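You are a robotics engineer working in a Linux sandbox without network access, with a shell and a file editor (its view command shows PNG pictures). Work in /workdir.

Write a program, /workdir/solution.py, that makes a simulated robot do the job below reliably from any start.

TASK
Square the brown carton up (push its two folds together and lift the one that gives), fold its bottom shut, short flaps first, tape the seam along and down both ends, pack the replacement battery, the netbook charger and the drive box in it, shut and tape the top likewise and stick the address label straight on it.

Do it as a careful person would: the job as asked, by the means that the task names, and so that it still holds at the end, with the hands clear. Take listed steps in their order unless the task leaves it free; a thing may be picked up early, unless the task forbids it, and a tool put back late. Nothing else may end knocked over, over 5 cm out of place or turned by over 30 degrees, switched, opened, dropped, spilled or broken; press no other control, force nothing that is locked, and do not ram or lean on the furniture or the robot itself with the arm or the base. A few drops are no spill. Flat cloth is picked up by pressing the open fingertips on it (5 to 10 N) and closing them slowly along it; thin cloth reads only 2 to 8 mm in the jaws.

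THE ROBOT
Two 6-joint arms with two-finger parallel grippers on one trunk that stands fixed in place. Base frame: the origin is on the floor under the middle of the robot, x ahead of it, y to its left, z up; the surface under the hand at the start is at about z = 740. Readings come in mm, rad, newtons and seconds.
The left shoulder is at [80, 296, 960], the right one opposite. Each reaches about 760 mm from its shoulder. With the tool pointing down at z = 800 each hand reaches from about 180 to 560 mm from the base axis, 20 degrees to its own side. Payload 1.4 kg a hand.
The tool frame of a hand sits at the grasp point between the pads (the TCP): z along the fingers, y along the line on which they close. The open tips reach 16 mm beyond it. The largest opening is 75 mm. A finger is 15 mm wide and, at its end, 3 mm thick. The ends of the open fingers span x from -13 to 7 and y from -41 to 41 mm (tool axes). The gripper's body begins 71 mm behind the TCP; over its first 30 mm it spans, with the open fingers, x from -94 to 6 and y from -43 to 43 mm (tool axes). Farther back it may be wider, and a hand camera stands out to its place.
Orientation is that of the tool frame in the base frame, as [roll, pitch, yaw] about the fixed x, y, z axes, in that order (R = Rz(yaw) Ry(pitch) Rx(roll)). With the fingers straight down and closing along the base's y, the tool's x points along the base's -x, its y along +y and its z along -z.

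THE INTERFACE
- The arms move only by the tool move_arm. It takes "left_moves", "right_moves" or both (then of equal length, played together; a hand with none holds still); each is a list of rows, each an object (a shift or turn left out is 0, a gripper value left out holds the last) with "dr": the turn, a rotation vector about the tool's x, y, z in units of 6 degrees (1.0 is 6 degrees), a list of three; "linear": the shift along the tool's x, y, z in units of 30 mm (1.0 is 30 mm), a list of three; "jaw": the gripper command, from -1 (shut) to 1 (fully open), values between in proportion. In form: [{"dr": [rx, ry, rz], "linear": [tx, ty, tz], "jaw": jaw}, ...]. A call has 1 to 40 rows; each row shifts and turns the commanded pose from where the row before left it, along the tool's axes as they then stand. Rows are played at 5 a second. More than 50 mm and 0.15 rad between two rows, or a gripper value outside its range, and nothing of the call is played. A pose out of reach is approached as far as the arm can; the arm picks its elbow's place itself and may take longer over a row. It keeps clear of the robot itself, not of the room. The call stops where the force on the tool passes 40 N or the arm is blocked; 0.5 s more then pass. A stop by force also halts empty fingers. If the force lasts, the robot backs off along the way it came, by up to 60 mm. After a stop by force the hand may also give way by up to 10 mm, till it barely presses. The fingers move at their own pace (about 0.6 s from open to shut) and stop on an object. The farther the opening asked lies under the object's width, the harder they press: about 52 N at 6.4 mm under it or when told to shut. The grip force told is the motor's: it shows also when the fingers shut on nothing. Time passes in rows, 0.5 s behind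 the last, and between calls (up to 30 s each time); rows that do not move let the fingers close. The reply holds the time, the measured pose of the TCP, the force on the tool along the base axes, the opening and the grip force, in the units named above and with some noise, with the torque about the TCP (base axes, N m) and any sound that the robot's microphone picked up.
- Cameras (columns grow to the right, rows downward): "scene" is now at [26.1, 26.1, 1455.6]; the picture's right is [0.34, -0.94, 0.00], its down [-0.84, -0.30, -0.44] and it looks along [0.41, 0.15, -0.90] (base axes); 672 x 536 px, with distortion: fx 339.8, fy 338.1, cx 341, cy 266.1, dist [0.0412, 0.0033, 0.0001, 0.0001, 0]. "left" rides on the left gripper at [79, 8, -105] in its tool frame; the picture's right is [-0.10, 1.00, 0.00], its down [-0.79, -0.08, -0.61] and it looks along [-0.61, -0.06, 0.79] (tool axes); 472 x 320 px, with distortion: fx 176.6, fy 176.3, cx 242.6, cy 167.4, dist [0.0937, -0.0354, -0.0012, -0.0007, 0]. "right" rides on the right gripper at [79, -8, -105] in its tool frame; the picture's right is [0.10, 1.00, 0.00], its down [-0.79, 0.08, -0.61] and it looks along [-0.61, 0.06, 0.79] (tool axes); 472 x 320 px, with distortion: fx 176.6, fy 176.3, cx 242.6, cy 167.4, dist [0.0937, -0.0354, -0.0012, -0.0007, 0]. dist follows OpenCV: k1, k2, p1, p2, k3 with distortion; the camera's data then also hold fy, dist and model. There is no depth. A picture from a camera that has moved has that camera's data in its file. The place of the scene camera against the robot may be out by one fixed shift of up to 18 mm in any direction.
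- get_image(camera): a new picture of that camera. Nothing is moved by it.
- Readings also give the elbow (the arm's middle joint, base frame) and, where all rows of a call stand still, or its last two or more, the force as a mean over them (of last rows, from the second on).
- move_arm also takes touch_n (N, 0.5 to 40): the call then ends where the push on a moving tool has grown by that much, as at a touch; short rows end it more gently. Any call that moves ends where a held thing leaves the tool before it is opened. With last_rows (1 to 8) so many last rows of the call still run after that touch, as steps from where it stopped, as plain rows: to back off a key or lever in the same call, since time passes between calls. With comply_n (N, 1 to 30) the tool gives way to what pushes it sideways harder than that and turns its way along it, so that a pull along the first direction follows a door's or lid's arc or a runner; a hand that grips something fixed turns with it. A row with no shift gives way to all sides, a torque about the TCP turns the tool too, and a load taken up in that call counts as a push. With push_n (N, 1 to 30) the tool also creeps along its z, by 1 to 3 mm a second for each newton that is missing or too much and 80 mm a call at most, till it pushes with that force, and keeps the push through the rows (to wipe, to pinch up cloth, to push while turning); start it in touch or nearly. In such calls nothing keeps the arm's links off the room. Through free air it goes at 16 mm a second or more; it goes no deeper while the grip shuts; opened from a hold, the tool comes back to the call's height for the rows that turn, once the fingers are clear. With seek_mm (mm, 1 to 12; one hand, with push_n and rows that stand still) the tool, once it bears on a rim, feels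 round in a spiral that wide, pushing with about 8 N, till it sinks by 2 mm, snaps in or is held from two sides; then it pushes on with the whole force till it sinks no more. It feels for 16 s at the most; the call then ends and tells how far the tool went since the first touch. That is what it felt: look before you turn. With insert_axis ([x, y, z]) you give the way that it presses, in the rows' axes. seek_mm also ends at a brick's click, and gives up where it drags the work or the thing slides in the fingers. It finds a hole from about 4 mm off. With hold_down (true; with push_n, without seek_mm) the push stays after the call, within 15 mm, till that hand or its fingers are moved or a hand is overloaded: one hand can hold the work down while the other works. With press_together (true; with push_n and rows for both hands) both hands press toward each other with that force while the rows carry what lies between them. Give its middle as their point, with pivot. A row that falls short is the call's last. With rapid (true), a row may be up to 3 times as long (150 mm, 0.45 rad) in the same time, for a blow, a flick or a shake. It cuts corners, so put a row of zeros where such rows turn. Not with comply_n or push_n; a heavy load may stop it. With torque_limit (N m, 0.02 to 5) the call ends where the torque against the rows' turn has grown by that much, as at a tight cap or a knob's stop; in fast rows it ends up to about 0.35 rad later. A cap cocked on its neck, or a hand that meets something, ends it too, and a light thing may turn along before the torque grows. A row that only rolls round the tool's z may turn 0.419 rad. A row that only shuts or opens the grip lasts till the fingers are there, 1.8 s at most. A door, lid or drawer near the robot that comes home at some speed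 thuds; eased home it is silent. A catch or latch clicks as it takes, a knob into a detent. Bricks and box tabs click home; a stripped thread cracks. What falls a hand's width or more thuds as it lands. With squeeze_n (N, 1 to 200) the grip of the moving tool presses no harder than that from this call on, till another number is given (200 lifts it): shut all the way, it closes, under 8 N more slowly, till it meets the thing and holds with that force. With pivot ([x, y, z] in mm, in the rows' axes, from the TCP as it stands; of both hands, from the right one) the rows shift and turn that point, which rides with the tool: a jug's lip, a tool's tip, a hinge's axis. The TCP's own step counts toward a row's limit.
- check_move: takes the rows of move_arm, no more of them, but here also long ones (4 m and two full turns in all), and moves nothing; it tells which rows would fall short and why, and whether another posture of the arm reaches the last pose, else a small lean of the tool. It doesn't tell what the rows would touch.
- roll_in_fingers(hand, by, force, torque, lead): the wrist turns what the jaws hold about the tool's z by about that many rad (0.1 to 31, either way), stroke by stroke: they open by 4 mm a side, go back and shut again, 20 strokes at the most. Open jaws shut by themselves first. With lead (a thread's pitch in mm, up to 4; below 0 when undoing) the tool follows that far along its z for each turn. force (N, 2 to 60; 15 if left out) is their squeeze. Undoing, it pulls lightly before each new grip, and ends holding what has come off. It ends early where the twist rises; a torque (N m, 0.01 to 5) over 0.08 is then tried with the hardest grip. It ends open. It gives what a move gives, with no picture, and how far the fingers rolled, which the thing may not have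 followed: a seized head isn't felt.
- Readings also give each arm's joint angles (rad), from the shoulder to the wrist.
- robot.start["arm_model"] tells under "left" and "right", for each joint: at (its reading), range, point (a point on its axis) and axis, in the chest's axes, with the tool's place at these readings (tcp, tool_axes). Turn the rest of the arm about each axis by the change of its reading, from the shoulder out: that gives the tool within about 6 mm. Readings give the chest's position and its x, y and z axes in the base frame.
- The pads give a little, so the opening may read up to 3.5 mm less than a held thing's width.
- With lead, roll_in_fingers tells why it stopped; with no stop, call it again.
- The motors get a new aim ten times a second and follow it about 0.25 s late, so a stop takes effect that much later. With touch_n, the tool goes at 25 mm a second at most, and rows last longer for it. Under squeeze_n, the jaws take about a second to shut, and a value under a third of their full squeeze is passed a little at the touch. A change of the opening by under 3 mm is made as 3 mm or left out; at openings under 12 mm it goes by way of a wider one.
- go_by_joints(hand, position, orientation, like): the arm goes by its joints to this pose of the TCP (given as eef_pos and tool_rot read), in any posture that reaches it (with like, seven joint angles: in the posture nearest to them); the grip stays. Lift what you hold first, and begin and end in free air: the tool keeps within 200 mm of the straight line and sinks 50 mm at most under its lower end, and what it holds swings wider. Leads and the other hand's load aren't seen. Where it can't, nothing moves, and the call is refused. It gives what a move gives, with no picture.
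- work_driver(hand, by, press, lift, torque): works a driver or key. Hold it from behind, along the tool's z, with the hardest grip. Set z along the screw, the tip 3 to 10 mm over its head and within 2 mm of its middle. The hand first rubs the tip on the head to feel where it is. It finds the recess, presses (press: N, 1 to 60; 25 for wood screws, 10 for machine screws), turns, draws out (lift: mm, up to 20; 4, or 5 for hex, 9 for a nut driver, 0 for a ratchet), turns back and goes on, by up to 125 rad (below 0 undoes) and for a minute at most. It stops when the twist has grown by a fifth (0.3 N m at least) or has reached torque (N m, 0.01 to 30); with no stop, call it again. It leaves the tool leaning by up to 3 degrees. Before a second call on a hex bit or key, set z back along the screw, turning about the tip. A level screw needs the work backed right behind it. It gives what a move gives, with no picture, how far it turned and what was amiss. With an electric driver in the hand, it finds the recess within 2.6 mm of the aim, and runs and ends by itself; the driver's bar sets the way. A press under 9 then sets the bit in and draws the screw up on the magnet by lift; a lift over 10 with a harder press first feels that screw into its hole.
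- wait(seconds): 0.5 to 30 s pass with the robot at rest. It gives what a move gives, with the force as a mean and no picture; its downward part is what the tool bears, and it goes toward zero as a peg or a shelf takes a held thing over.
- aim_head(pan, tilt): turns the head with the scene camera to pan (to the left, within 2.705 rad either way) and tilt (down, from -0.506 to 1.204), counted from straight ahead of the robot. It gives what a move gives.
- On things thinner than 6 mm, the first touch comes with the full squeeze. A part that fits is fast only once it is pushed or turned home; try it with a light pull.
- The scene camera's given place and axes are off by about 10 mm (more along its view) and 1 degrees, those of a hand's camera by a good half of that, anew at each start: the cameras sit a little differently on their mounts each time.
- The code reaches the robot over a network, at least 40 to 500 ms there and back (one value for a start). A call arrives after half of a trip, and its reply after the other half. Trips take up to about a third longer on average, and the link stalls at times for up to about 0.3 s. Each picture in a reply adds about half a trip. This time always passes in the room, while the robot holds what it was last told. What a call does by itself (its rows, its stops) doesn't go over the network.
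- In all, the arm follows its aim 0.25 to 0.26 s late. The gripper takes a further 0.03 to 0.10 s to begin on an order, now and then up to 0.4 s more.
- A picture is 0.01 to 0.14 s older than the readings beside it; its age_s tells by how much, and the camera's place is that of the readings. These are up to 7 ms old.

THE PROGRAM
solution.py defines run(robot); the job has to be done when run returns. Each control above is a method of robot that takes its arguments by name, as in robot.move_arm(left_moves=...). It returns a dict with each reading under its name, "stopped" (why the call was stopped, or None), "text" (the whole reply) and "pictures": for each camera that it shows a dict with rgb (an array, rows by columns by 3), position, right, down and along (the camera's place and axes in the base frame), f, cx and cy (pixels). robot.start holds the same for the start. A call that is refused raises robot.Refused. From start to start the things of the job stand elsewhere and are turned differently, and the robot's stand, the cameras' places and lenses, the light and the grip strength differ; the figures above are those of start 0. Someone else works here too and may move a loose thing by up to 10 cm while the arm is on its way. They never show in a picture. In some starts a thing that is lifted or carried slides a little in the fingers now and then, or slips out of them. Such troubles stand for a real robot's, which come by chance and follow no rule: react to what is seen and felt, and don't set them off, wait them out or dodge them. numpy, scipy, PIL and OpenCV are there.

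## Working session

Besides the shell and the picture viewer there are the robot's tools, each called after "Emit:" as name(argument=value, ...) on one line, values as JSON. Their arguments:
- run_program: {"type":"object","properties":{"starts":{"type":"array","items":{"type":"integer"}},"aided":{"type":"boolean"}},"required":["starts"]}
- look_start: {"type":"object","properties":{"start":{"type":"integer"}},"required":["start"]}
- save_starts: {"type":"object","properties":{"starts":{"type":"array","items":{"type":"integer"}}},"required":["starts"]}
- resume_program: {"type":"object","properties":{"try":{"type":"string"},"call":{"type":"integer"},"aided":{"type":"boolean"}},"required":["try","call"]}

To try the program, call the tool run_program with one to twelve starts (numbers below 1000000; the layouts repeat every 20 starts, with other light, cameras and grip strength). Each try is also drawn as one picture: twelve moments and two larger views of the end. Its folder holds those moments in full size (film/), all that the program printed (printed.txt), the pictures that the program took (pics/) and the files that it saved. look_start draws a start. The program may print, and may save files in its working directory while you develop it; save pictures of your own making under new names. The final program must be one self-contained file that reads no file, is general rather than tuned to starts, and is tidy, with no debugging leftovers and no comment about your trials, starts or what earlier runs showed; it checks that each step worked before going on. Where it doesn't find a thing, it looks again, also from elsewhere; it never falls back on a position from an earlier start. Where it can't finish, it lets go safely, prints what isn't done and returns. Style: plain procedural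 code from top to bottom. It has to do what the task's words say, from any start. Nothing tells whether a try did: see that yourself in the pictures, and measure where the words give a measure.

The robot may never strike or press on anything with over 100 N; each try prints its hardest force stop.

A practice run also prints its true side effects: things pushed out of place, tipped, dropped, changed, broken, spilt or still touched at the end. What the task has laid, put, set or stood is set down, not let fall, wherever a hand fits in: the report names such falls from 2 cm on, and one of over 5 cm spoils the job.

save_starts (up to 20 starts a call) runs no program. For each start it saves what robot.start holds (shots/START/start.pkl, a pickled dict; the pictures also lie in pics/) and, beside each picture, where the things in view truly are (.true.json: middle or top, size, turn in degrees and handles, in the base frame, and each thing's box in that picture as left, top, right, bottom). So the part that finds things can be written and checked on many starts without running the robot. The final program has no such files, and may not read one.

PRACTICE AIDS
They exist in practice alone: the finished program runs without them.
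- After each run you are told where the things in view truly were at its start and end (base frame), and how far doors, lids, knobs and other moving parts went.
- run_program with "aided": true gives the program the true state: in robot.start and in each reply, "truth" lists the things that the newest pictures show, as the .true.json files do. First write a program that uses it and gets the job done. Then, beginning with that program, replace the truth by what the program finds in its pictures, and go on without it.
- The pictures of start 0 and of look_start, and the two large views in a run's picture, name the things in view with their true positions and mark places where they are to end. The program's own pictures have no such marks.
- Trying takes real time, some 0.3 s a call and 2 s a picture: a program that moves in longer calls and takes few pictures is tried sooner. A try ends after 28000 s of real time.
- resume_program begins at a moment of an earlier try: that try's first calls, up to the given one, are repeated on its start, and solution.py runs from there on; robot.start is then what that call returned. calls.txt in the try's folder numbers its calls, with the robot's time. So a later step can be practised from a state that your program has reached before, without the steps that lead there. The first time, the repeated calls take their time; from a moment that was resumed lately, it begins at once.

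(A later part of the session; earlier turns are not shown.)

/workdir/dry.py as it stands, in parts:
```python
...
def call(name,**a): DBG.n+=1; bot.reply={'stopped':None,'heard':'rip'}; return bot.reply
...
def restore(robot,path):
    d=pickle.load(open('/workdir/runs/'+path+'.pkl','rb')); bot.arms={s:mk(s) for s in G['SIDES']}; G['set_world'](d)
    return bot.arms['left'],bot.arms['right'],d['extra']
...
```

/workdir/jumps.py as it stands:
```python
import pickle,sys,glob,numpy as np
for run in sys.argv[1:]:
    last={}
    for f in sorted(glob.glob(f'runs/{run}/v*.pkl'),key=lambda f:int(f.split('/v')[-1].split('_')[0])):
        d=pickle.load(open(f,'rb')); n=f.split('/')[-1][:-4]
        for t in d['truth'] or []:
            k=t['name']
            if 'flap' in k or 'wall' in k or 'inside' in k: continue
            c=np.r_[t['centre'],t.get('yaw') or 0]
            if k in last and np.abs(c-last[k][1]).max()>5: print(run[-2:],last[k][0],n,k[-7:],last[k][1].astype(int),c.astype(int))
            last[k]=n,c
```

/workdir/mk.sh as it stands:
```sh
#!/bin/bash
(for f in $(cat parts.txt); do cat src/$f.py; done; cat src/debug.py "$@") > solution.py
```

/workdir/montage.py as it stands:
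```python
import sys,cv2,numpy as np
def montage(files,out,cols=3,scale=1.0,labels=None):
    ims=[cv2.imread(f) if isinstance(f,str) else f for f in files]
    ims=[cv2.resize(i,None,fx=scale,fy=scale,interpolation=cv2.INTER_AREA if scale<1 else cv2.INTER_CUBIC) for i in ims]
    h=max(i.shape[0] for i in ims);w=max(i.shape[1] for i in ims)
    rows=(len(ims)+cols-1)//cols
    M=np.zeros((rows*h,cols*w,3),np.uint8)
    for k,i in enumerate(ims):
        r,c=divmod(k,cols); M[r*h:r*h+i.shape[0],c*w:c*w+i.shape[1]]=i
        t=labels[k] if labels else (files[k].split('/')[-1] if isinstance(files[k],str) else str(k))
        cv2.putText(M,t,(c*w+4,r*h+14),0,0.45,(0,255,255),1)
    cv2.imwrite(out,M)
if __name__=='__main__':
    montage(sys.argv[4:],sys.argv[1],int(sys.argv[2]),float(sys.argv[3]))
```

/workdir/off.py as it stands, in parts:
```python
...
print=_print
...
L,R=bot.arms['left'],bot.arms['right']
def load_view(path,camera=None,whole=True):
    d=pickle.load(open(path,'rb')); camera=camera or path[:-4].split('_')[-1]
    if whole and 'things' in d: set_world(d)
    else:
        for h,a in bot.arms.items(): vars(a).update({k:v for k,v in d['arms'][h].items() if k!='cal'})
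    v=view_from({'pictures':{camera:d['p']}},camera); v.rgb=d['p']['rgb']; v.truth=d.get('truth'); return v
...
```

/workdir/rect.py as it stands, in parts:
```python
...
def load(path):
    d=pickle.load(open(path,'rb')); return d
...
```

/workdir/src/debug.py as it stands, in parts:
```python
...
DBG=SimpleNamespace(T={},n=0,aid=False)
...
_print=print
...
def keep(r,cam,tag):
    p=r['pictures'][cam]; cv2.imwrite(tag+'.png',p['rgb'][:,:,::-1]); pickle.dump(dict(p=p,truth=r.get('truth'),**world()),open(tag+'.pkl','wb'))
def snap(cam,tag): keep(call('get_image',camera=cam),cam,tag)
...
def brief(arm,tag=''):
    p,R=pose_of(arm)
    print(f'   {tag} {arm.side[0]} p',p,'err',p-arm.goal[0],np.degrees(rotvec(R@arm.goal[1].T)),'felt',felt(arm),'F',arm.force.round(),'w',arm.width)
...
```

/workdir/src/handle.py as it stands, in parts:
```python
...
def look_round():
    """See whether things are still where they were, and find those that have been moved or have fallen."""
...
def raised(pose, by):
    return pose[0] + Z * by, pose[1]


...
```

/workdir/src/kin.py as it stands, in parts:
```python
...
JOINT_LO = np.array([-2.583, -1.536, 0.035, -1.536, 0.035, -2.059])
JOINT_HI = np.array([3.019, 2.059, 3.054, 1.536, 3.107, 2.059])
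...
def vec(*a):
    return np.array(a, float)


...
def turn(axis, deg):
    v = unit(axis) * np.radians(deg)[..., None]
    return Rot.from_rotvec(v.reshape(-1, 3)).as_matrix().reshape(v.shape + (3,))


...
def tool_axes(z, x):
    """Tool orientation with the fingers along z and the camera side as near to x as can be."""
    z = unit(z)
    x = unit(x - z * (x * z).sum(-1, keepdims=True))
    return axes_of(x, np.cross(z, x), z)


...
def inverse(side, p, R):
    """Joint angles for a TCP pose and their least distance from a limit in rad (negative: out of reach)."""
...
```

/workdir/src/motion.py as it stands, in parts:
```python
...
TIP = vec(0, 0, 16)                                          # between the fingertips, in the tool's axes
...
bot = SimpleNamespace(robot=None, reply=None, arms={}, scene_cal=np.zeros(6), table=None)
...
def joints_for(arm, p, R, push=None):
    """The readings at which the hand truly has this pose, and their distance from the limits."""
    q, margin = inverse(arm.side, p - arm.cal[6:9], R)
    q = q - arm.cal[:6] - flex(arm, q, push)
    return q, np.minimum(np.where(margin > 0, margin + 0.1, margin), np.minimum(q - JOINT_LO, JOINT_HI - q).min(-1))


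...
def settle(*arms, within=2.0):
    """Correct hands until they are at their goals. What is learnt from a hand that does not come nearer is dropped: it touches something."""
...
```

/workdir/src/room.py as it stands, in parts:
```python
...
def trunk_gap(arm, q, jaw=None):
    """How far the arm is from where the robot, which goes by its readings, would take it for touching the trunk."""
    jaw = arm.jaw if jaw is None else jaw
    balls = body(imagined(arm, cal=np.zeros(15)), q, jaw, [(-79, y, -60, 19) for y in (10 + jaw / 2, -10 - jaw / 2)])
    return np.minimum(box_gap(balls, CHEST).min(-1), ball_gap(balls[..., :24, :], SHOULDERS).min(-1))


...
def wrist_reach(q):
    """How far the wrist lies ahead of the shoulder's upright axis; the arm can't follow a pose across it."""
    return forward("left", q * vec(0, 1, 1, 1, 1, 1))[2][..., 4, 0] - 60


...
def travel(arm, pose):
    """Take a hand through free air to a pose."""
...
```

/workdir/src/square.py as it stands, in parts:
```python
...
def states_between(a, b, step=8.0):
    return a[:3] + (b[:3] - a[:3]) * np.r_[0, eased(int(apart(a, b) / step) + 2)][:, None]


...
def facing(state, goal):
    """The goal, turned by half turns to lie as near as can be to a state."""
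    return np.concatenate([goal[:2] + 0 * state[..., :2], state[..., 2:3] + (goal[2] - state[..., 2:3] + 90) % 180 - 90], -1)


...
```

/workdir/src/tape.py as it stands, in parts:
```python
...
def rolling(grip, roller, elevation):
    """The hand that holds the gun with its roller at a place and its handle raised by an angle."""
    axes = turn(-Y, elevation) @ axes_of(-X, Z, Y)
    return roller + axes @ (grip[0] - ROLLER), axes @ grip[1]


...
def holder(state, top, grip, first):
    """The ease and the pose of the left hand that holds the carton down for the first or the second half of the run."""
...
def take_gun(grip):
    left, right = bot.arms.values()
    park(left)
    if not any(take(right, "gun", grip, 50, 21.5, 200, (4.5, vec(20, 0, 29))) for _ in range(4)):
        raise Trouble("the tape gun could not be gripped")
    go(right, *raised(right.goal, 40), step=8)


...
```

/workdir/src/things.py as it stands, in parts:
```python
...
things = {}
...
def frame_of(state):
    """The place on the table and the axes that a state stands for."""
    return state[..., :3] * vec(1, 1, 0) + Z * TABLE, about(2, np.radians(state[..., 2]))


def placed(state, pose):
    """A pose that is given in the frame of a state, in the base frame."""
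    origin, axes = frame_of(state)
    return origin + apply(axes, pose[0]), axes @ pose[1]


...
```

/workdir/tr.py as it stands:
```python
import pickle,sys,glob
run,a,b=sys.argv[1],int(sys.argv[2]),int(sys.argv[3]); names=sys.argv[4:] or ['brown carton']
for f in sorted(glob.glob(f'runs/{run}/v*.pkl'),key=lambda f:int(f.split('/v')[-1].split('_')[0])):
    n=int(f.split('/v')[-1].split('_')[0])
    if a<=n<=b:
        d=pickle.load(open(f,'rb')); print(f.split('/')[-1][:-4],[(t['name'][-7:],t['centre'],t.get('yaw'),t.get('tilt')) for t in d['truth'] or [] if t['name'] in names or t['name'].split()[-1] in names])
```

```bash
cd /workdir; export OMP_NUM_THREADS=1 OPENBLAS_NUM_THREADS=1; cat > t52.py <<'E'
from off import *
for run,lo,hi in (('081_start29',140,300),('081_start32',140,290)):
  for f in sorted(glob.glob(f'runs/{run}/v???_left.pkl')):
    n=int(f.split('/v')[-1][:3])
    if lo<n<hi:
        v=load_view(f); p,Rt=L.goal; o,F=frame_of(things['carton'].state); t=[(t['centre'][:2],t['yaw']) for t in v.truth if t['name']=='brown carton front top flap' or t['name']=='brown carton'] if 0 else [t['centre'][:2] for t in v.truth if 'front top' in t['name'] or 'back top' in t['name']]
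        print(run[-2:],n,things['carton'].state,'tip',((p+Rt@TIP-o)@F).round(),'up in tool',(Rt[2]*100).round(),'x',(Rt[:,0]*10).round(),t)
E
python t52.py
```

```text
29 145 [295.7 -15.6 -72.8] tip [  0. -25.  59.] up in tool [  -0.    0. -100.] x [ 2. 10. -0.] [[366.0, 11.0], [408.0, -123.0]]
29 155 [310.7 -15.6 -84.8] tip [  2. -24.  65.] up in tool [   0.    2. -100.] x [4. 9. 0.] [[372.0, 11.0], [412.0, -123.0]]
29 166 [300.9 -14.6 -73.5] tip [  0. -25.  59.] up in tool [  -0.    0. -100.] x [ 2. 10. -0.] [[372.0, 11.0], [412.0, -123.0]]
29 176 [310.7 -15.6 -84.8] tip [  2. -25.  66.] up in tool [   0.    2. -100.] x [4. 9. 0.] [[375.0, 11.0], [414.0, -123.0]]
29 186 [303.3 -13.4 -73.8] tip [  0. -25.  59.] up in tool [  -0.    0. -100.] x [ 2. 10. -0.] [[375.0, 11.0], [414.0, -123.0]]
29 196 [310.7 -15.6 -84.8] tip [  0. -20.  66.] up in tool [   2.    4. -100.] x [4. 9. 0.] [[376.0, 11.0], [414.0, -124.0]]
29 246 [304.2 -13.7 -74.3] tip [  0. -25.  59.] up in tool [  -0.    0. -100.] x [ 2. 10. -0.] [[376.0, 11.0], [414.0, -124.0]]
29 256 [319.2 -13.7 -86.3] tip [  3. -23.  66.] up in tool [  -1.    2. -100.] x [ 4.  9. -0.] [[383.0, 10.0], [419.0, -125.0]]
29 268 [311.7 -12.9 -75.7] tip [  0. -25.  59.] up in tool [  -0.    0. -100.] x [ 3. 10. -0.] [[383.0, 10.0], [419.0, -125.0]]
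29 278 [319.2 -13.7 -86.3] tip [  0. -25.  65.] up in tool [   2.    1. -100.] x [4. 9. 0.] [[385.0, 10.0], [420.0, -125.0]]
29 287 [313.3 -13.3 -75.5] tip [  0. -25.  59.] up in tool [  -0.    0. -100.] x [ 3. 10. -0.] [[385.0, 10.0], [420.0, -125.0]]
29 297 [319.2 -13.7 -86.3] tip [  1. -25.  65.] up in tool [   0.    1. -100.] x [4. 9. 0.] [[385.0, 10.0], [420.0, -125.0]]
32 148 [ 283.6   40.7 -102. ] tip [ -0. -25.  59.] up in tool [   0.   -0. -100.] x [-3. 10.  0.] [[366.0, 20.0], [335.0, -117.0]]
32 158 [313.6  40.7 -90. ] tip [  0. -23.  68.] up in tool [   4.   -1. -100.] x [-5.  9.  0.] [[395.0, -19.0], [334.0, -145.0]]
32 163 [ 312.1   16.6 -115.5] tip [ -0. -25.  59.] up in tool [   0.   -0. -100.] x [4. 9. 0.] [[395.0, -19.0], [334.0, -145.0]]
32 173 [313.6  40.7 -90. ] tip [ -3. -23.  66.] up in tool [   3.    1. -100.] x [ 0. 10.  0.] [[395.0, -18.0], [334.0, -144.0]]
32 185 [ 318.    20.9 -115.6] tip [ -0. -25.  59.] up in tool [   0.   -0. -100.] x [4. 9. 0.] [[395.0, -18.0], [334.0, -144.0]]
32 195 [313.6  40.7 -90. ] tip [ -4. -24.  66.] up in tool [   4.    0. -100.] x [-0. 10.  0.] [[390.0, -10.0], [333.0, -137.0]]
32 243 [ 311.1   25.7 -113.6] tip [ -0. -25.  59.] up in tool [   0.   -0. -100.] x [4. 9. 0.] [[389.0, -11.0], [332.0, -139.0]]
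32 253 [311.1  25.7 -89.6] tip [ -5. -32.  67.] up in tool [   7.   -4. -100.] x [-0. 10.  1.] [[387.0, -9.0], [333.0, -138.0]]
32 258 [ 303.8   23.7 -112.4] tip [ -0. -25.  59.] up in tool [   0.   -0. -100.] x [-1. 10.  0.] [[333.0, -138.0]]
32 268 [311.1  25.7 -89.6] tip [  9. -19.  67.] up in tool [  -2.   -2. -100.] x [-5.  9. -0.] [[402.0, -31.0], [354.0, -162.0]]
32 273 [ 319.4   -0.8 -109.8] tip [ -0. -25.  59.] up in tool [   0.   -0. -100.] x [3. 9. 0.] [[402.0, -31.0], [354.0, -162.0]]
32 283 [311.1  25.7 -89.6] tip [  1. -22.  67.] up in tool [  -2.    3. -100.] x [-0. 10. -0.] [[392.0, -13.0], [353.0, -147.0]]
```

```bash
cd /workdir; export OMP_NUM_THREADS=1 OPENBLAS_NUM_THREADS=1
cat > exp/k2.py <<'E'
def run(robot):
    L,R=restore(robot,'081_start29/ck_7')[:2]; DBG.aid=True
    carton=things['carton']
    def see(tag):
        r=call('get_image',camera='scene'); keep(r,'scene','s%d'%DBG.n); print(tag,bot.reply['clock'],[(t['centre'],t.get('yaw')) for t in r['truth'] if t['name']=='brown carton'])
    look_round(); see('start')
    carton.state[2] = facing(bot.work, carton.state)[2]
    state, top, grip = carton.state[:3].copy(), carton.state[3] + 3, bot.grip
    first, second = (placed(state, holder(state, top, grip, first)[1]) for first in (True, False))
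    take_gun(grip); see('gun')
    travel(R, placed(state, rolling(grip, vec(-150, 0, top + 25), 75))); see('right')
    L.jaw = 50
    travel(L, raised(first, 58)); brief(L); see('left'); snap('left','l1')
    settle(L); see('settled'); brief(L)
E
./mk.sh exp/k2.py
```

```text
(no output)
```

Emit:
resume_program(try="081_start29", call=592, aided=true)

```text
start 29: the program ran to its end; ended at 1274 s after 27 calls; force stops 0; side effects: tape gun is still touched; picture: runs/083_start29/film.png
truly, at the start (base frame, mm): brown carton middle [289.0, -14.0, 742.0], turned -73.0 degrees; replacement battery middle [461.0, 287.0, 749.0], turned 60.0 degrees; brown carton inside top [251.0, -25.0, 813.0], turned -73.0 degrees; netbook charger middle [324.0, 166.0, 754.0], turned -153.0 degrees; drive box middle [512.0, -49.0, 751.0], turned 77.0 degrees; address label middle [616.0, -285.0, 815.0], turned -80.0 degrees; brown carton back wall middle [331.0, -147.0, 751.0], turned to 178.0 degrees (shut 90.0, open 0.0); brown carton back bottom flap middle [253.0, -171.0, 751.0], turned to 0.0 degrees (shut 90.0, open 0.0); brown carton back top flap middle [408.0, -123.0, 751.0], turned to 0.0 degrees (shut 90.0, open 0.0); brown carton front bottom flap middle [211.0, -38.0, 742.0], turned to 0.0 degrees (shut 90.0, open 0.0); brown carton left wall middle [277.0, 25.0, 748.0], turned to 2.0 degrees (shut 90.0, open 0.0); brown carton front top flap middle [366.0, 11.0, 742.0], turned to 0.0 degrees (shut 90.0, open 0.0); brown carton left bottom flap middle [203.0, 2.0, 748.0], turned to 0.0 degrees (shut 90.0, open 0.0); brown carton left top flap middle [351.0, 48.0, 748.0], turned to 0.0 degrees (shut 90.0, open 0.0); label feeder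 middle [641.0, -280.0, 777.0], turned -80.0 degrees; red tape gun middle [494.0, -459.0, 769.0], turned 4.0 degrees
truly, at the end (base frame, mm): brown carton middle [385.0, -11.0, 856.0], turned -6.0 degrees; replacement battery middle [566.0, 219.0, 749.0], turned -75.0 degrees; brown carton inside top [392.0, 60.0, 896.0], turned -6.0 degrees; netbook charger middle [344.0, 291.0, 754.0], turned -176.0 degrees; drive box middle [567.0, -106.0, 751.0], turned 56.0 degrees; address label middle [616.0, -285.0, 815.0], turned -80.0 degrees; red tape gun middle [569.0, 38.0, 1073.0], turned -14.0 degrees; brown carton back bottom flap middle [398.0, 104.0, 924.0], turned to 52.0 degrees (shut 90.0, open 0.0); brown carton left bottom flap middle [317.0, 67.0, 899.0], turned to 89.0 degrees (shut 90.0, open 0.0); brown carton front bottom flap middle [388.0, 17.0, 924.0], turned to 52.4 degrees (shut 90.0, open 0.0); brown carton left wall middle [281.0, 71.0, 856.0], turned to 89.2 degrees (shut 90.0, open 0.0); brown carton back wall middle [400.0, 132.0, 856.0], turned to 90.8 degrees (shut 90.0, open 0.0); brown carton right bottom flap middle [468.0, 53.0, 900.0], turned to 87.4 degrees (shut 90.0, open 0.0); brown carton left top flap middle [282.0, 71.0, 779.0], turned to 1.2 degrees (shut 90.0, open 0.0); brown carton back top flap middle [400.0, 131.0, 775.0], turned to 0.8 degrees (shut 90.0, open 0.0); brown carton front top flap middle [385.0, -11.0, 775.0], turned to 0.2 degrees (shut 90.0, open 0.0)
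truly, parts that move: brown carton back wall turns from 90 (shut) to 0 (open) degrees: 178 at the start, 45 to 178 on the way, 90.8 at the end; brown carton back bottom flap turns from 90 (shut) to 0 (open) degrees: 0 at the start, -13.4 to 90.3 on the way, 52 at the end; brown carton back top flap turns from 90 (shut) to 0 (open) degrees: 0 at the start, -0.1 to 2.9 on the way, 0.8 at the end; brown carton front bottom flap turns from 90 (shut) to 0 (open) degrees: 0 at the start, -1 to 90.3 on the way, 52.4 at the end; brown carton left wall turns from 90 (shut) to 0 (open) degrees: 2 at the start, 2 to 135 on the way, 89.2 at the end; brown carton front top flap turns from 90 (shut) to 0 (open) degrees: 0 at the start, -1.9 to 4.3 on the way, 0.2 at the end; brown carton left bottom flap turns from 90 (shut) to 0 (open) degrees: 0 at the start, 0 to 149.9 on the way, 89 at the end; brown carton left top flap turns from 90 (shut) to 0 (open) degrees: 0 at the start, 0 to 3.5 on the way, 1.2 at the end
```

```bash
cd /workdir; grep -v "fit " runs/083_start29/log.txt | cut -c1-170; ls runs/083_start29/*.png; tail -14 runs/083_start29/calls.txt | tr '\n' ';'
```

```text
start 1224.9 [([391.0, 12.0, 856.0], -17.0)]
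take gun right 22.0
gun 1247.6 [([391.0, 12.0, 856.0], -17.0)]
right 1261.5 [([391.0, 12.0, 856.0], -17.0)]
    l p [330.9 127.8 953.7] err [ -7.2  23.4 -22.2] [-2.9  5.3  1.4] felt [ 0. -0. -0.] F [ 5. -3.  2.] w 49.8
left 1268.7 [([386.0, -3.0, 856.0], -9.0)]
settled 1273.7 [([385.0, -11.0, 856.0], -6.0)]
    l p [339.  104.  975.3] err [ 0.9 -0.4 -0.6] [ 0.1 -0.2 -0.1] felt [-0. -0. -0.] F [ 4. -3.  1.] w 49.8
runs/083_start29/film.png
runs/083_start29/l1.png
runs/083_start29/s597.png
runs/083_start29/s609.png
runs/083_start29/s612.png
runs/083_start29/s614.png
runs/083_start29/s619.png
runs/083_start29/v596_scene.png
runs/083_start29/v604_right.png
606 1243.3 s move_arm;607 1244.8 s move_arm;608 1247.6 s move_arm;609 1247.9 s get_image;610 1255.9 s move_arm;611 1261.5 s move_arm;612 1261.7 s get_image;613 1268.7 s move_arm;614 1269.0 s get_image;615 1269.4 s get_image;616 1271.0 s move_arm;617 1272.3 s move_arm;618 1273.7 s move_arm;619 1274.0 s get_image;
```

```bash
cd /workdir; export OMP_NUM_THREADS=1 OPENBLAS_NUM_THREADS=1; cat > t53.py <<'E'
from off import *
for n in ('s612','s614','l1','s619'):
    v=load_view(f'runs/083_start29/{n}.pkl','scene' if n[0]=='s' else 'left'); D=np.degrees
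    print(n,'q',D(L.q),'err',D(L.q-joints_for(L,*L.goal)[0]),'lead',D(inverse('left',*L.aim)[0]-L.q),'bias',D(L.bias),'drive',L.drive)
E
python t53.py
```

```text
s612 q [-54.5  -1.3  73.2  66.9  89.5   0.2] err [-0.1 -1.3  1.6 -1.2 -0.5  0.2] lead [-4.9 -5.6 10.  -6.8 -6.2 -1.3] bias [-4.8 -5.   9.6 -5.9 -5.9 -0.7] drive [-1. -1.  1. -1. -1. -1.]
s614 q [ 30.1  -3.1 116.2  43.   90.5  15.5] err [-5.8 -1.2  5.3 -1.4 -6.8 -1.5] lead [ 1.4 -2.9  5.3 -5.7  1.9  1.6] bias [ 1.1 -3.8  4.3 -4.4  1.   0.8] drive [ 1.  1.  1. -1.  1.  1.]
l1 q [ 30.1  -3.1 116.2  43.   90.5  15.5] err [-5.8 -1.2  5.3 -1.4 -6.8 -1.5] lead [ 1.4 -2.9  5.3 -5.7  1.9  1.6] bias [ 1.1 -3.8  4.3 -4.4  1.   0.8] drive [ 1.  1.  1. -1.  1.  1.]
s619 q [ 36.   -1.8 110.9  44.1  97.4  16.8] err [ 0.   0.1  0.  -0.3  0.1 -0.2] lead [ 1.4 -3.9  5.  -6.2  2.8 -0. ] bias [ 1.1 -2.9  4.  -4.9  1.9  0.6] drive [ 1. -1.  1. -1.  1. -1.]
```

```bash
cd /workdir; export OMP_NUM_THREADS=1 OPENBLAS_NUM_THREADS=1; cat > biases.py <<'E'
import pickle,sys,glob,numpy as np
np.set_printoptions(precision=0,suppress=True,linewidth=170)
for run in sys.argv[1:]:
    out={'left':[],'right':[]}
    for f in sorted(glob.glob(f'runs/{run}/v*.pkl'),key=lambda f:int(f.split('/v')[-1].split('_')[0])):
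        d=pickle.load(open(f,'rb'))
        for s in out: out[s].append((d['n'],round(np.degrees(np.abs(d['arms'][s]['bias']).max()))))
    for s in out: print(run,s[0],' '.join('%d:%d'%x for i,x in enumerate(out[s]) if i==0 or abs(x[1]-out[s][i-1][1])>=2 or (x[1]>=3)!=(out[s][i-1][1]>=3)))
E
python biases.py 081_start29 081_start22 081_start37 081_start31 081_start32; grep -h "STOP\|out of reach" runs/081_start29/log.txt | cut -c1-200
```

```text
081_start29 l 5:0 38:0 491:10 498:5 563:11 613:5 616:11 628:5 668:9
081_start29 r 5:0 124:2 355:2 432:0
081_start22 l 5:1
081_start22 r 5:1 67:0
081_start37 l 5:0 355:2 403:0
081_start37 r 5:0 135:4 140:0 822:2
081_start31 l 5:1
081_start31 r 5:1 325:2
081_start32 l 5:0
081_start32 r 5:0
  [207] left hand out of reach, approached as far as the arm can: row 5 (row 5: the arm would meet the robot's body; short by 6.0 mm and 0.017 rad)
  [210] left hand out of reach, approached as far as the arm can: row 2 (row 2: the arm would meet the robot's body; short by 5.0 mm and 0.0 rad)
  [316] left hand out of reach, approached as far as the arm can: row 2 (row 2: the arm would meet the robot's body; short by 7.0 mm and 0.017 rad)
  [328] STOP stopped in row 7 (right hand): the arm was blocked (hand on something outside); the commanded pose is now the measured one
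  [330] STOP stopped in row 9 (right hand): the arm was blocked (hand on something outside); the commanded pose is now the measured one
  [345] left hand out of reach, approached as far as the arm can: row 6 (row 6: the arm would meet the robot's body; short by 15.0 mm and 0.017 rad)
  [413] STOP stopped in row 7 (left hand): the held thing left the tool; the commanded pose is now the measured one
  [486] left hand out of reach, approached as far as the arm can: row 1 (row 1: the arm can't take that pose from this posture; short by 0.0 mm and 0.052 rad)
```

```bash
cd /workdir; sed -n 480,492p runs/081_start29/calls.txt | tr '\n' ';'; echo; grep -B6 -A4 "\[486\]" runs/081_start29/log.txt | cut -c1-200; echo;  sed -n 795,802p runs/081_start37/calls.txt | tr '\n' ';'; export OMP_NUM_THREADS=1; cat > t53.py <<'E'
from off import *
for f in sorted(glob.glob('runs/081_start29/v4[6-9]*.pkl')):
    v=load_view(f); D=np.degrees
    print(f[-14:],'q',D(L.q),'err',D(L.q-joints_for(L,*L.goal)[0]),'bias',D(L.bias),wrist_reach(L.q).round())
E
python t53.py
```

```text
480 1009.2 s move_arm;481 1012.1 s move_arm;482 1016.1 s move_arm;483 1017.4 s move_arm;484 1018.8 s move_arm;485 1019.1 s get_image;486 1020.8 s move_arm;487 1023.2 s move_arm;488 1030.2 s move_arm;489 1031.5 s move_arm;490 1032.7 s wait;491 1033.0 s get_image;492 1047.2 s move_arm;
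===== 5 fold the bottom's long flaps t 975.0
   fit battery scene 0.20 [573.  213.  -71.6]
   fit battery scene 0.20 0.22 0.01 [544.7 223.3 -91. ]
drag [404.1 105.9 -75.1] [425.  80. -15.] left -1.0 -1.0 -20.0 0.0 101 9
#485 dragged c [424.  82. 858.] -15.0 n [   0   -1 -100] bbf:-5 lw:87 rbf:82
    l p [407.4  11.4 950.7] err [ 0.6 -0.5 -0.3] [-0.1 -0.1 -0.2] felt [0. 0. 0.] F [ 6. -5.  1.] w 2.7
  [486] left hand out of reach, approached as far as the arm can: row 1 (row 1: the arm can't take that pose from this posture; short by 0.0 mm and 0.052 rad)
   fit carton scene 0.55 0.54 0.54 0.54 [431.7  79.5 -15.6 161.   89.6  79.2  -0.5  -5.1   3.5]
tools 26 [ 4. -6. -7.] [-6. -7.  4.] [ 0.  7. -7.] [ 9. -4. -4.]
   fit carton scene 0.62 0.61 0.61 [431.5  79.1 -15.8 161.   88.9  78.9  -0.4  -5.6   2.7]
#507 lg15 c [421.  74. 856.] -17.0 n [   0    0 -100] fbf:30 lw:87 rbf:82

795 1732.2 s move_arm;796 1733.5 s move_arm;797 1733.7 s get_image;798 1735.4 s move_arm;799 1737.3 s move_arm;800 1738.3 s go_by_joints;801 1745.3 s move_arm;802 1746.8 s move_arm;v471_scene.pkl q [-53.9  -0.3  70.6  68.1  91.1   0.1] err [ 0.5 -0.2 -1.  -0.1  1.1  0.1] bias [-0.3 -0.5  0.  -0.  -1.  -0.2] 278.0
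v478_scene.pkl q [ 34.1   9.9  89.1  67.4  75.  -38.5] err [-0.2 -0.   0.2 -0.3  0.1 -0.1] bias [ 0.4 -0.4 -0.4 -0.   0.5  0. ] 334.0
v491_scene.pkl q [-49.4  -0.5  70.5  66.6  96.3   0.1] err [ 5.1 -0.4 -1.1 -1.6  6.3  0.1] bias [-4.8 -5.4  9.7 -5.6 -5.4 -0.2] 279.0
v498_scene.pkl q [-4.7 28.5 89.1 53.9 43.4 44.6] err [ 0.1 -0.2  0.  -0.4  0.1  0.1] bias [-0.3 -3.1  4.2 -5.5 -1.3  0.7] 402.0
```

```bash
cd /workdir; export OMP_NUM_THREADS=1; cat > t53.py <<'E'
from off import *
D=np.degrees
for f,a,b,lean,rim in (('runs/081_start29/v478_scene.pkl',vec(404.1,105.9,-75.1),vec(425,80,-15),-20,161),('runs/081_start37/v787_scene.pkl',vec(399.7,-15,251.4),vec(440,-60,335),-30,94)):
    v=load_view(f); grip=vec(0,-71.5,rim+50),turn(Y,lean)@tool_axes(-Z,-X)
    for s in states_between(a,b,20)[-5:]:
        q,m=joints_for(L,*placed(s,grip)); print(s,D(q),D(m).round(),wrist_reach(q).round(),trunk_gap(L,q,3).round())
print(D(JOINT_LO),D(JOINT_HI))
E
python t53.py; grep -h "can't take" runs/0[5-8]*/log.txt runs/0[4-7]*/printed.txt | cut -c1-170 | head
```

```text
[410.1  98.4 -57.7] [ 37.2  14.7  95.4  53.1  81.  -18.7] 35.0 359.0 179.0
[414.6  93.  -45. ] [38.5 19.2 89.6 53.4 85.7 -5.5] 35.0 381.0 176.0
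[419.   87.5 -32.4] [39.2 24.4 82.3 55.6 90.2  7. ] 32.0 403.0 172.0
[422.7  82.9 -21.7] [39.3 29.3 74.9 58.8 93.9 17.3] 29.0 423.0 167.0
[425.  80. -15.] [39.2 32.7 69.7 61.5 96.  23.6] 26.0 435.0 163.0
[419.9 -37.5 293.2] [ 48.3  30.7  90.4  32.4  79.6 -14.6] 56.0 429.0 136.0
[426.3 -44.7 306.6] [50.  35.7 82.6 34.  87.1 -1.4] 54.0 453.0 126.0
[432.2 -51.3 318.8] [51.  41.6 72.7 38.3 93.7 10.1] 44.0 477.0 123.0
[436.9 -56.6 328.7] [51.4 47.5 62.2 44.1 98.8 19.2] 32.0 498.0 124.0
[440. -60. 335.] [ 51.6  52.2  53.6  49.2 101.8  25. ] 23.0 512.0 127.0
[-148.  -88.    2.  -88.    2. -118.] [173. 118. 175.  88. 178. 118.]
  [486] left hand out of reach, approached as far as the arm can: row 1 (row 1: the arm can't take that pose from this posture; short by 0.0 mm and 0.052 rad)
  [798] left hand out of reach, approached as far as the arm can: row 1 (row 1: the arm can't take that pose from this posture; short by 0.0 mm and 0.087 rad)
  [799] left hand out of reach, approached as far as the arm can: row 6 (row 6: the arm can't take that pose from this posture; short by 9.0 mm and 0.0 rad)
  [901] left hand out of reach, approached as far as the arm can: row 24 (row 24: the arm can't take that pose from this posture; short by 14.0 mm and 0.07 rad)
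<run_path>.Trouble: the left arm was stopped on its way: row 24 (row 24: the arm can't take that pose from this posture; short by 14.0 mm and 0.07 rad)
  [897] left hand out of reach, approached as far as the arm can: row 24 (row 24: the arm can't take that pose from this posture; short by 14.0 mm and 0.07 rad)
```

```bash
cd /workdir; cat > exp/k3.py <<'E'
def run(robot):
    def show(tag,r):
        _print(tag,r['left_eef_pos'],r['left_tool_rot'],r['left_joint angles'],r['left_elbow'],r['left_gripper_width'],[str(r[k])[:150] for k in r if 'reach' in k or k=='stopped'])
    show('start',robot.start)
    z={'linear':[0,0,0],'dr':[0,0,0]}
    _print(robot.check_move(left_moves=[z])['text'][:300])
    _print(robot.check_move(left_moves=[{**z,'jaw':-0.04}])['text'][:300])
    show('zero',robot.move_arm(left_moves=[z]*2))
    r=robot.move_arm(left_moves=[{**z,'jaw':-0.04}]*2); show('open',r); _print(r['text'][:700])
    show('zero',robot.move_arm(left_moves=[z]*2))
    show('up',robot.move_arm(left_moves=[{'linear':[0,0,-.3]}]*4))
E
./mk.sh exp/k3.py
```

```text
(no output)
```

Emit:
resume_program(try="081_start29", call=485)

```text
start 29: the program ran to its end; ended at 1025 s after 6 calls; force stops 0; side effects: none; picture: runs/084_start29/film.png
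truly, at the start (base frame, mm): brown carton middle [289.0, -14.0, 742.0], turned -73.0 degrees; replacement battery middle [461.0, 287.0, 749.0], turned 60.0 degrees; brown carton inside top [251.0, -25.0, 813.0], turned -73.0 degrees; netbook charger middle [324.0, 166.0, 754.0], turned -153.0 degrees; drive box middle [512.0, -49.0, 751.0], turned 77.0 degrees; address label middle [616.0, -285.0, 815.0], turned -80.0 degrees; brown carton back wall middle [331.0, -147.0, 751.0], turned to 178.0 degrees (shut 90.0, open 0.0); brown carton back bottom flap middle [253.0, -171.0, 751.0], turned to 0.0 degrees (shut 90.0, open 0.0); brown carton back top flap middle [408.0, -123.0, 751.0], turned to 0.0 degrees (shut 90.0, open 0.0); brown carton front bottom flap middle [211.0, -38.0, 742.0], turned to 0.0 degrees (shut 90.0, open 0.0); brown carton left wall middle [277.0, 25.0, 748.0], turned to 2.0 degrees (shut 90.0, open 0.0); brown carton front top flap middle [366.0, 11.0, 742.0], turned to 0.0 degrees (shut 90.0, open 0.0); brown carton left bottom flap middle [203.0, 2.0, 748.0], turned to 0.0 degrees (shut 90.0, open 0.0); brown carton left top flap middle [351.0, 48.0, 748.0], turned to 0.0 degrees (shut 90.0, open 0.0); label feeder middle [641.0, -280.0, 777.0], turned -80.0 degrees; red tape gun middle [494.0, -459.0, 769.0], turned 4.0 degrees
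truly, at the end (base frame, mm): brown carton middle [402.0, 12.0, 856.0], turned -15.0 degrees; replacement battery middle [566.0, 219.0, 749.0], turned -75.0 degrees; netbook charger middle [344.0, 291.0, 754.0], turned -176.0 degrees; drive box middle [567.0, -106.0, 751.0], turned 56.0 degrees; address label middle [616.0, -285.0, 815.0], turned -80.0 degrees; brown carton front bottom flap middle [402.0, 12.0, 938.0], turned to -1.0 degrees (shut 90.0, open 0.0); brown carton left bottom flap middle [351.0, 100.0, 899.0], turned to 88.9 degrees (shut 90.0, open 0.0); brown carton right bottom flap middle [499.0, 62.0, 903.0], turned to 82.5 degrees (shut 90.0, open 0.0); brown carton back bottom flap middle [448.0, 152.0, 938.0], turned to -5.3 degrees (shut 90.0, open 0.0); brown carton left wall middle [317.0, 111.0, 856.0], turned to 87.2 degrees (shut 90.0, open 0.0); brown carton back wall middle [447.0, 149.0, 856.0], turned to 92.8 degrees (shut 90.0, open 0.0); brown carton front top flap middle [402.0, 13.0, 775.0], turned to 0.5 degrees (shut 90.0, open 0.0); brown carton left top flap middle [318.0, 110.0, 779.0], turned to 1.3 degrees (shut 90.0, open 0.0); brown carton right top flap middle [532.0, 51.0, 779.0], turned to 0.0 degrees (shut 90.0, open 0.0); brown carton back top flap middle [447.0, 149.0, 775.0], turned to 0.6 degrees (shut 90.0, open 0.0); carton leaflet middle [759.0, 70.0, 873.0], turned -90.0 degrees
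truly, parts that move: brown carton back wall turns from 90 (shut) to 0 (open) degrees: 178 at the start, 45 to 178 on the way, 92.8 at the end; brown carton back bottom flap turns from 90 (shut) to 0 (open) degrees: 0 at the start, -13.4 to 0 on the way, -5.3 at the end; brown carton back top flap turns from 90 (shut) to 0 (open) degrees: 0 at the start, -0.1 to 2.7 on the way, 0.6 at the end; brown carton front bottom flap turns from 90 (shut) to 0 (open) degrees: 0 at the start, -1 to 0.2 on the way, -1 at the end; brown carton left wall turns from 90 (shut) to 0 (open) degrees: 2 at the start, 2 to 135 on the way, 87.2 at the end; brown carton front top flap turns from 90 (shut) to 0 (open) degrees: 0 at the start, 0 to 4.3 on the way, 0.5 at the end; brown carton left bottom flap turns from 90 (shut) to 0 (open) degrees: 0 at the start, 0 to 149.9 on the way, 88.9 at the end; brown carton left top flap turns from 90 (shut) to 0 (open) degrees: 0 at the start, 0 to 3.5 on the way, 1.3 at the end
start [403.7, 20.5, 945.1] [-3.122, 0.3, 2.883] [0.682, 0.569, 0.0, 1.218, 1.07, 1.676, 0.407] [185.9, 197.9, 1181.9] 2.7 ['None']
every row is in reach
every row is in reach
zero [403.6, 20.5, 945.1] [-3.122, 0.3, 2.883] [0.682, 0.569, 0.0, 1.22, 1.07, 1.676, 0.407] [185.9, 197.9, 1181.9] 2.7 ['None']
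open [403.9, 20.8, 944.9] [-3.122, 0.299, 2.883] [0.681, 0.571, 0.0, 1.216, 1.073, 1.674, 0.407] [186.1, 197.2, 1182.0] 35.7 ['None', "row 1 (row 1: the arm can't take that pose from this posture; short by 0.0 mm and 0.052 rad)"]
clock: 1022.6
left_eef_pos: [403.9, 20.8, 944.9]
left_tool_rot: [-3.122, 0.299, 2.883]
left_ft_force: [0.2, 0.4, -0.3]
left_mean force: [0.37, -0.17, -0.16]
left_ft_torque: [0.01, 0.04, 0.02]
left_gripper_width: 35.7
left_grasp_force: 0.0
left_joint angles: [0.681, 0.571, 0.0, 1.216, 1.073, 1.674, 0.407]
left_elbow: [186.1, 197.2, 1182.0]
left hand out of reach, approached as far as the arm can: row 1 (row 1: the arm can't take that pose from this posture; short by 0.0 mm and 0.052 rad)
right_eef_pos: [265.7, -589.1, 1148.8]
right_tool_rot: [3.135, 0.709, 2.171]
right_ft_force: [2.5, -2.1, 3.4]
right_mean force: [1.83, -2.41, 3.24]
right_ft_torque: [0.09, 0.06, 0.05]
right_gripper_width: 41.
zero [403.9, 20.8, 944.9] [-3.122, 0.299, 2.883] [0.681, 0.571, 0.0, 1.216, 1.073, 1.674, 0.407] [186.1, 197.2, 1182.0] 35.7 ['None']
up [399.8, 23.8, 982.6] [-3.126, 0.291, 2.881] [0.682, 0.574, 0.0, 1.063, 1.232, 1.674, 0.405] [187.0, 197.3, 1181.9] 35.7 ['None']
```

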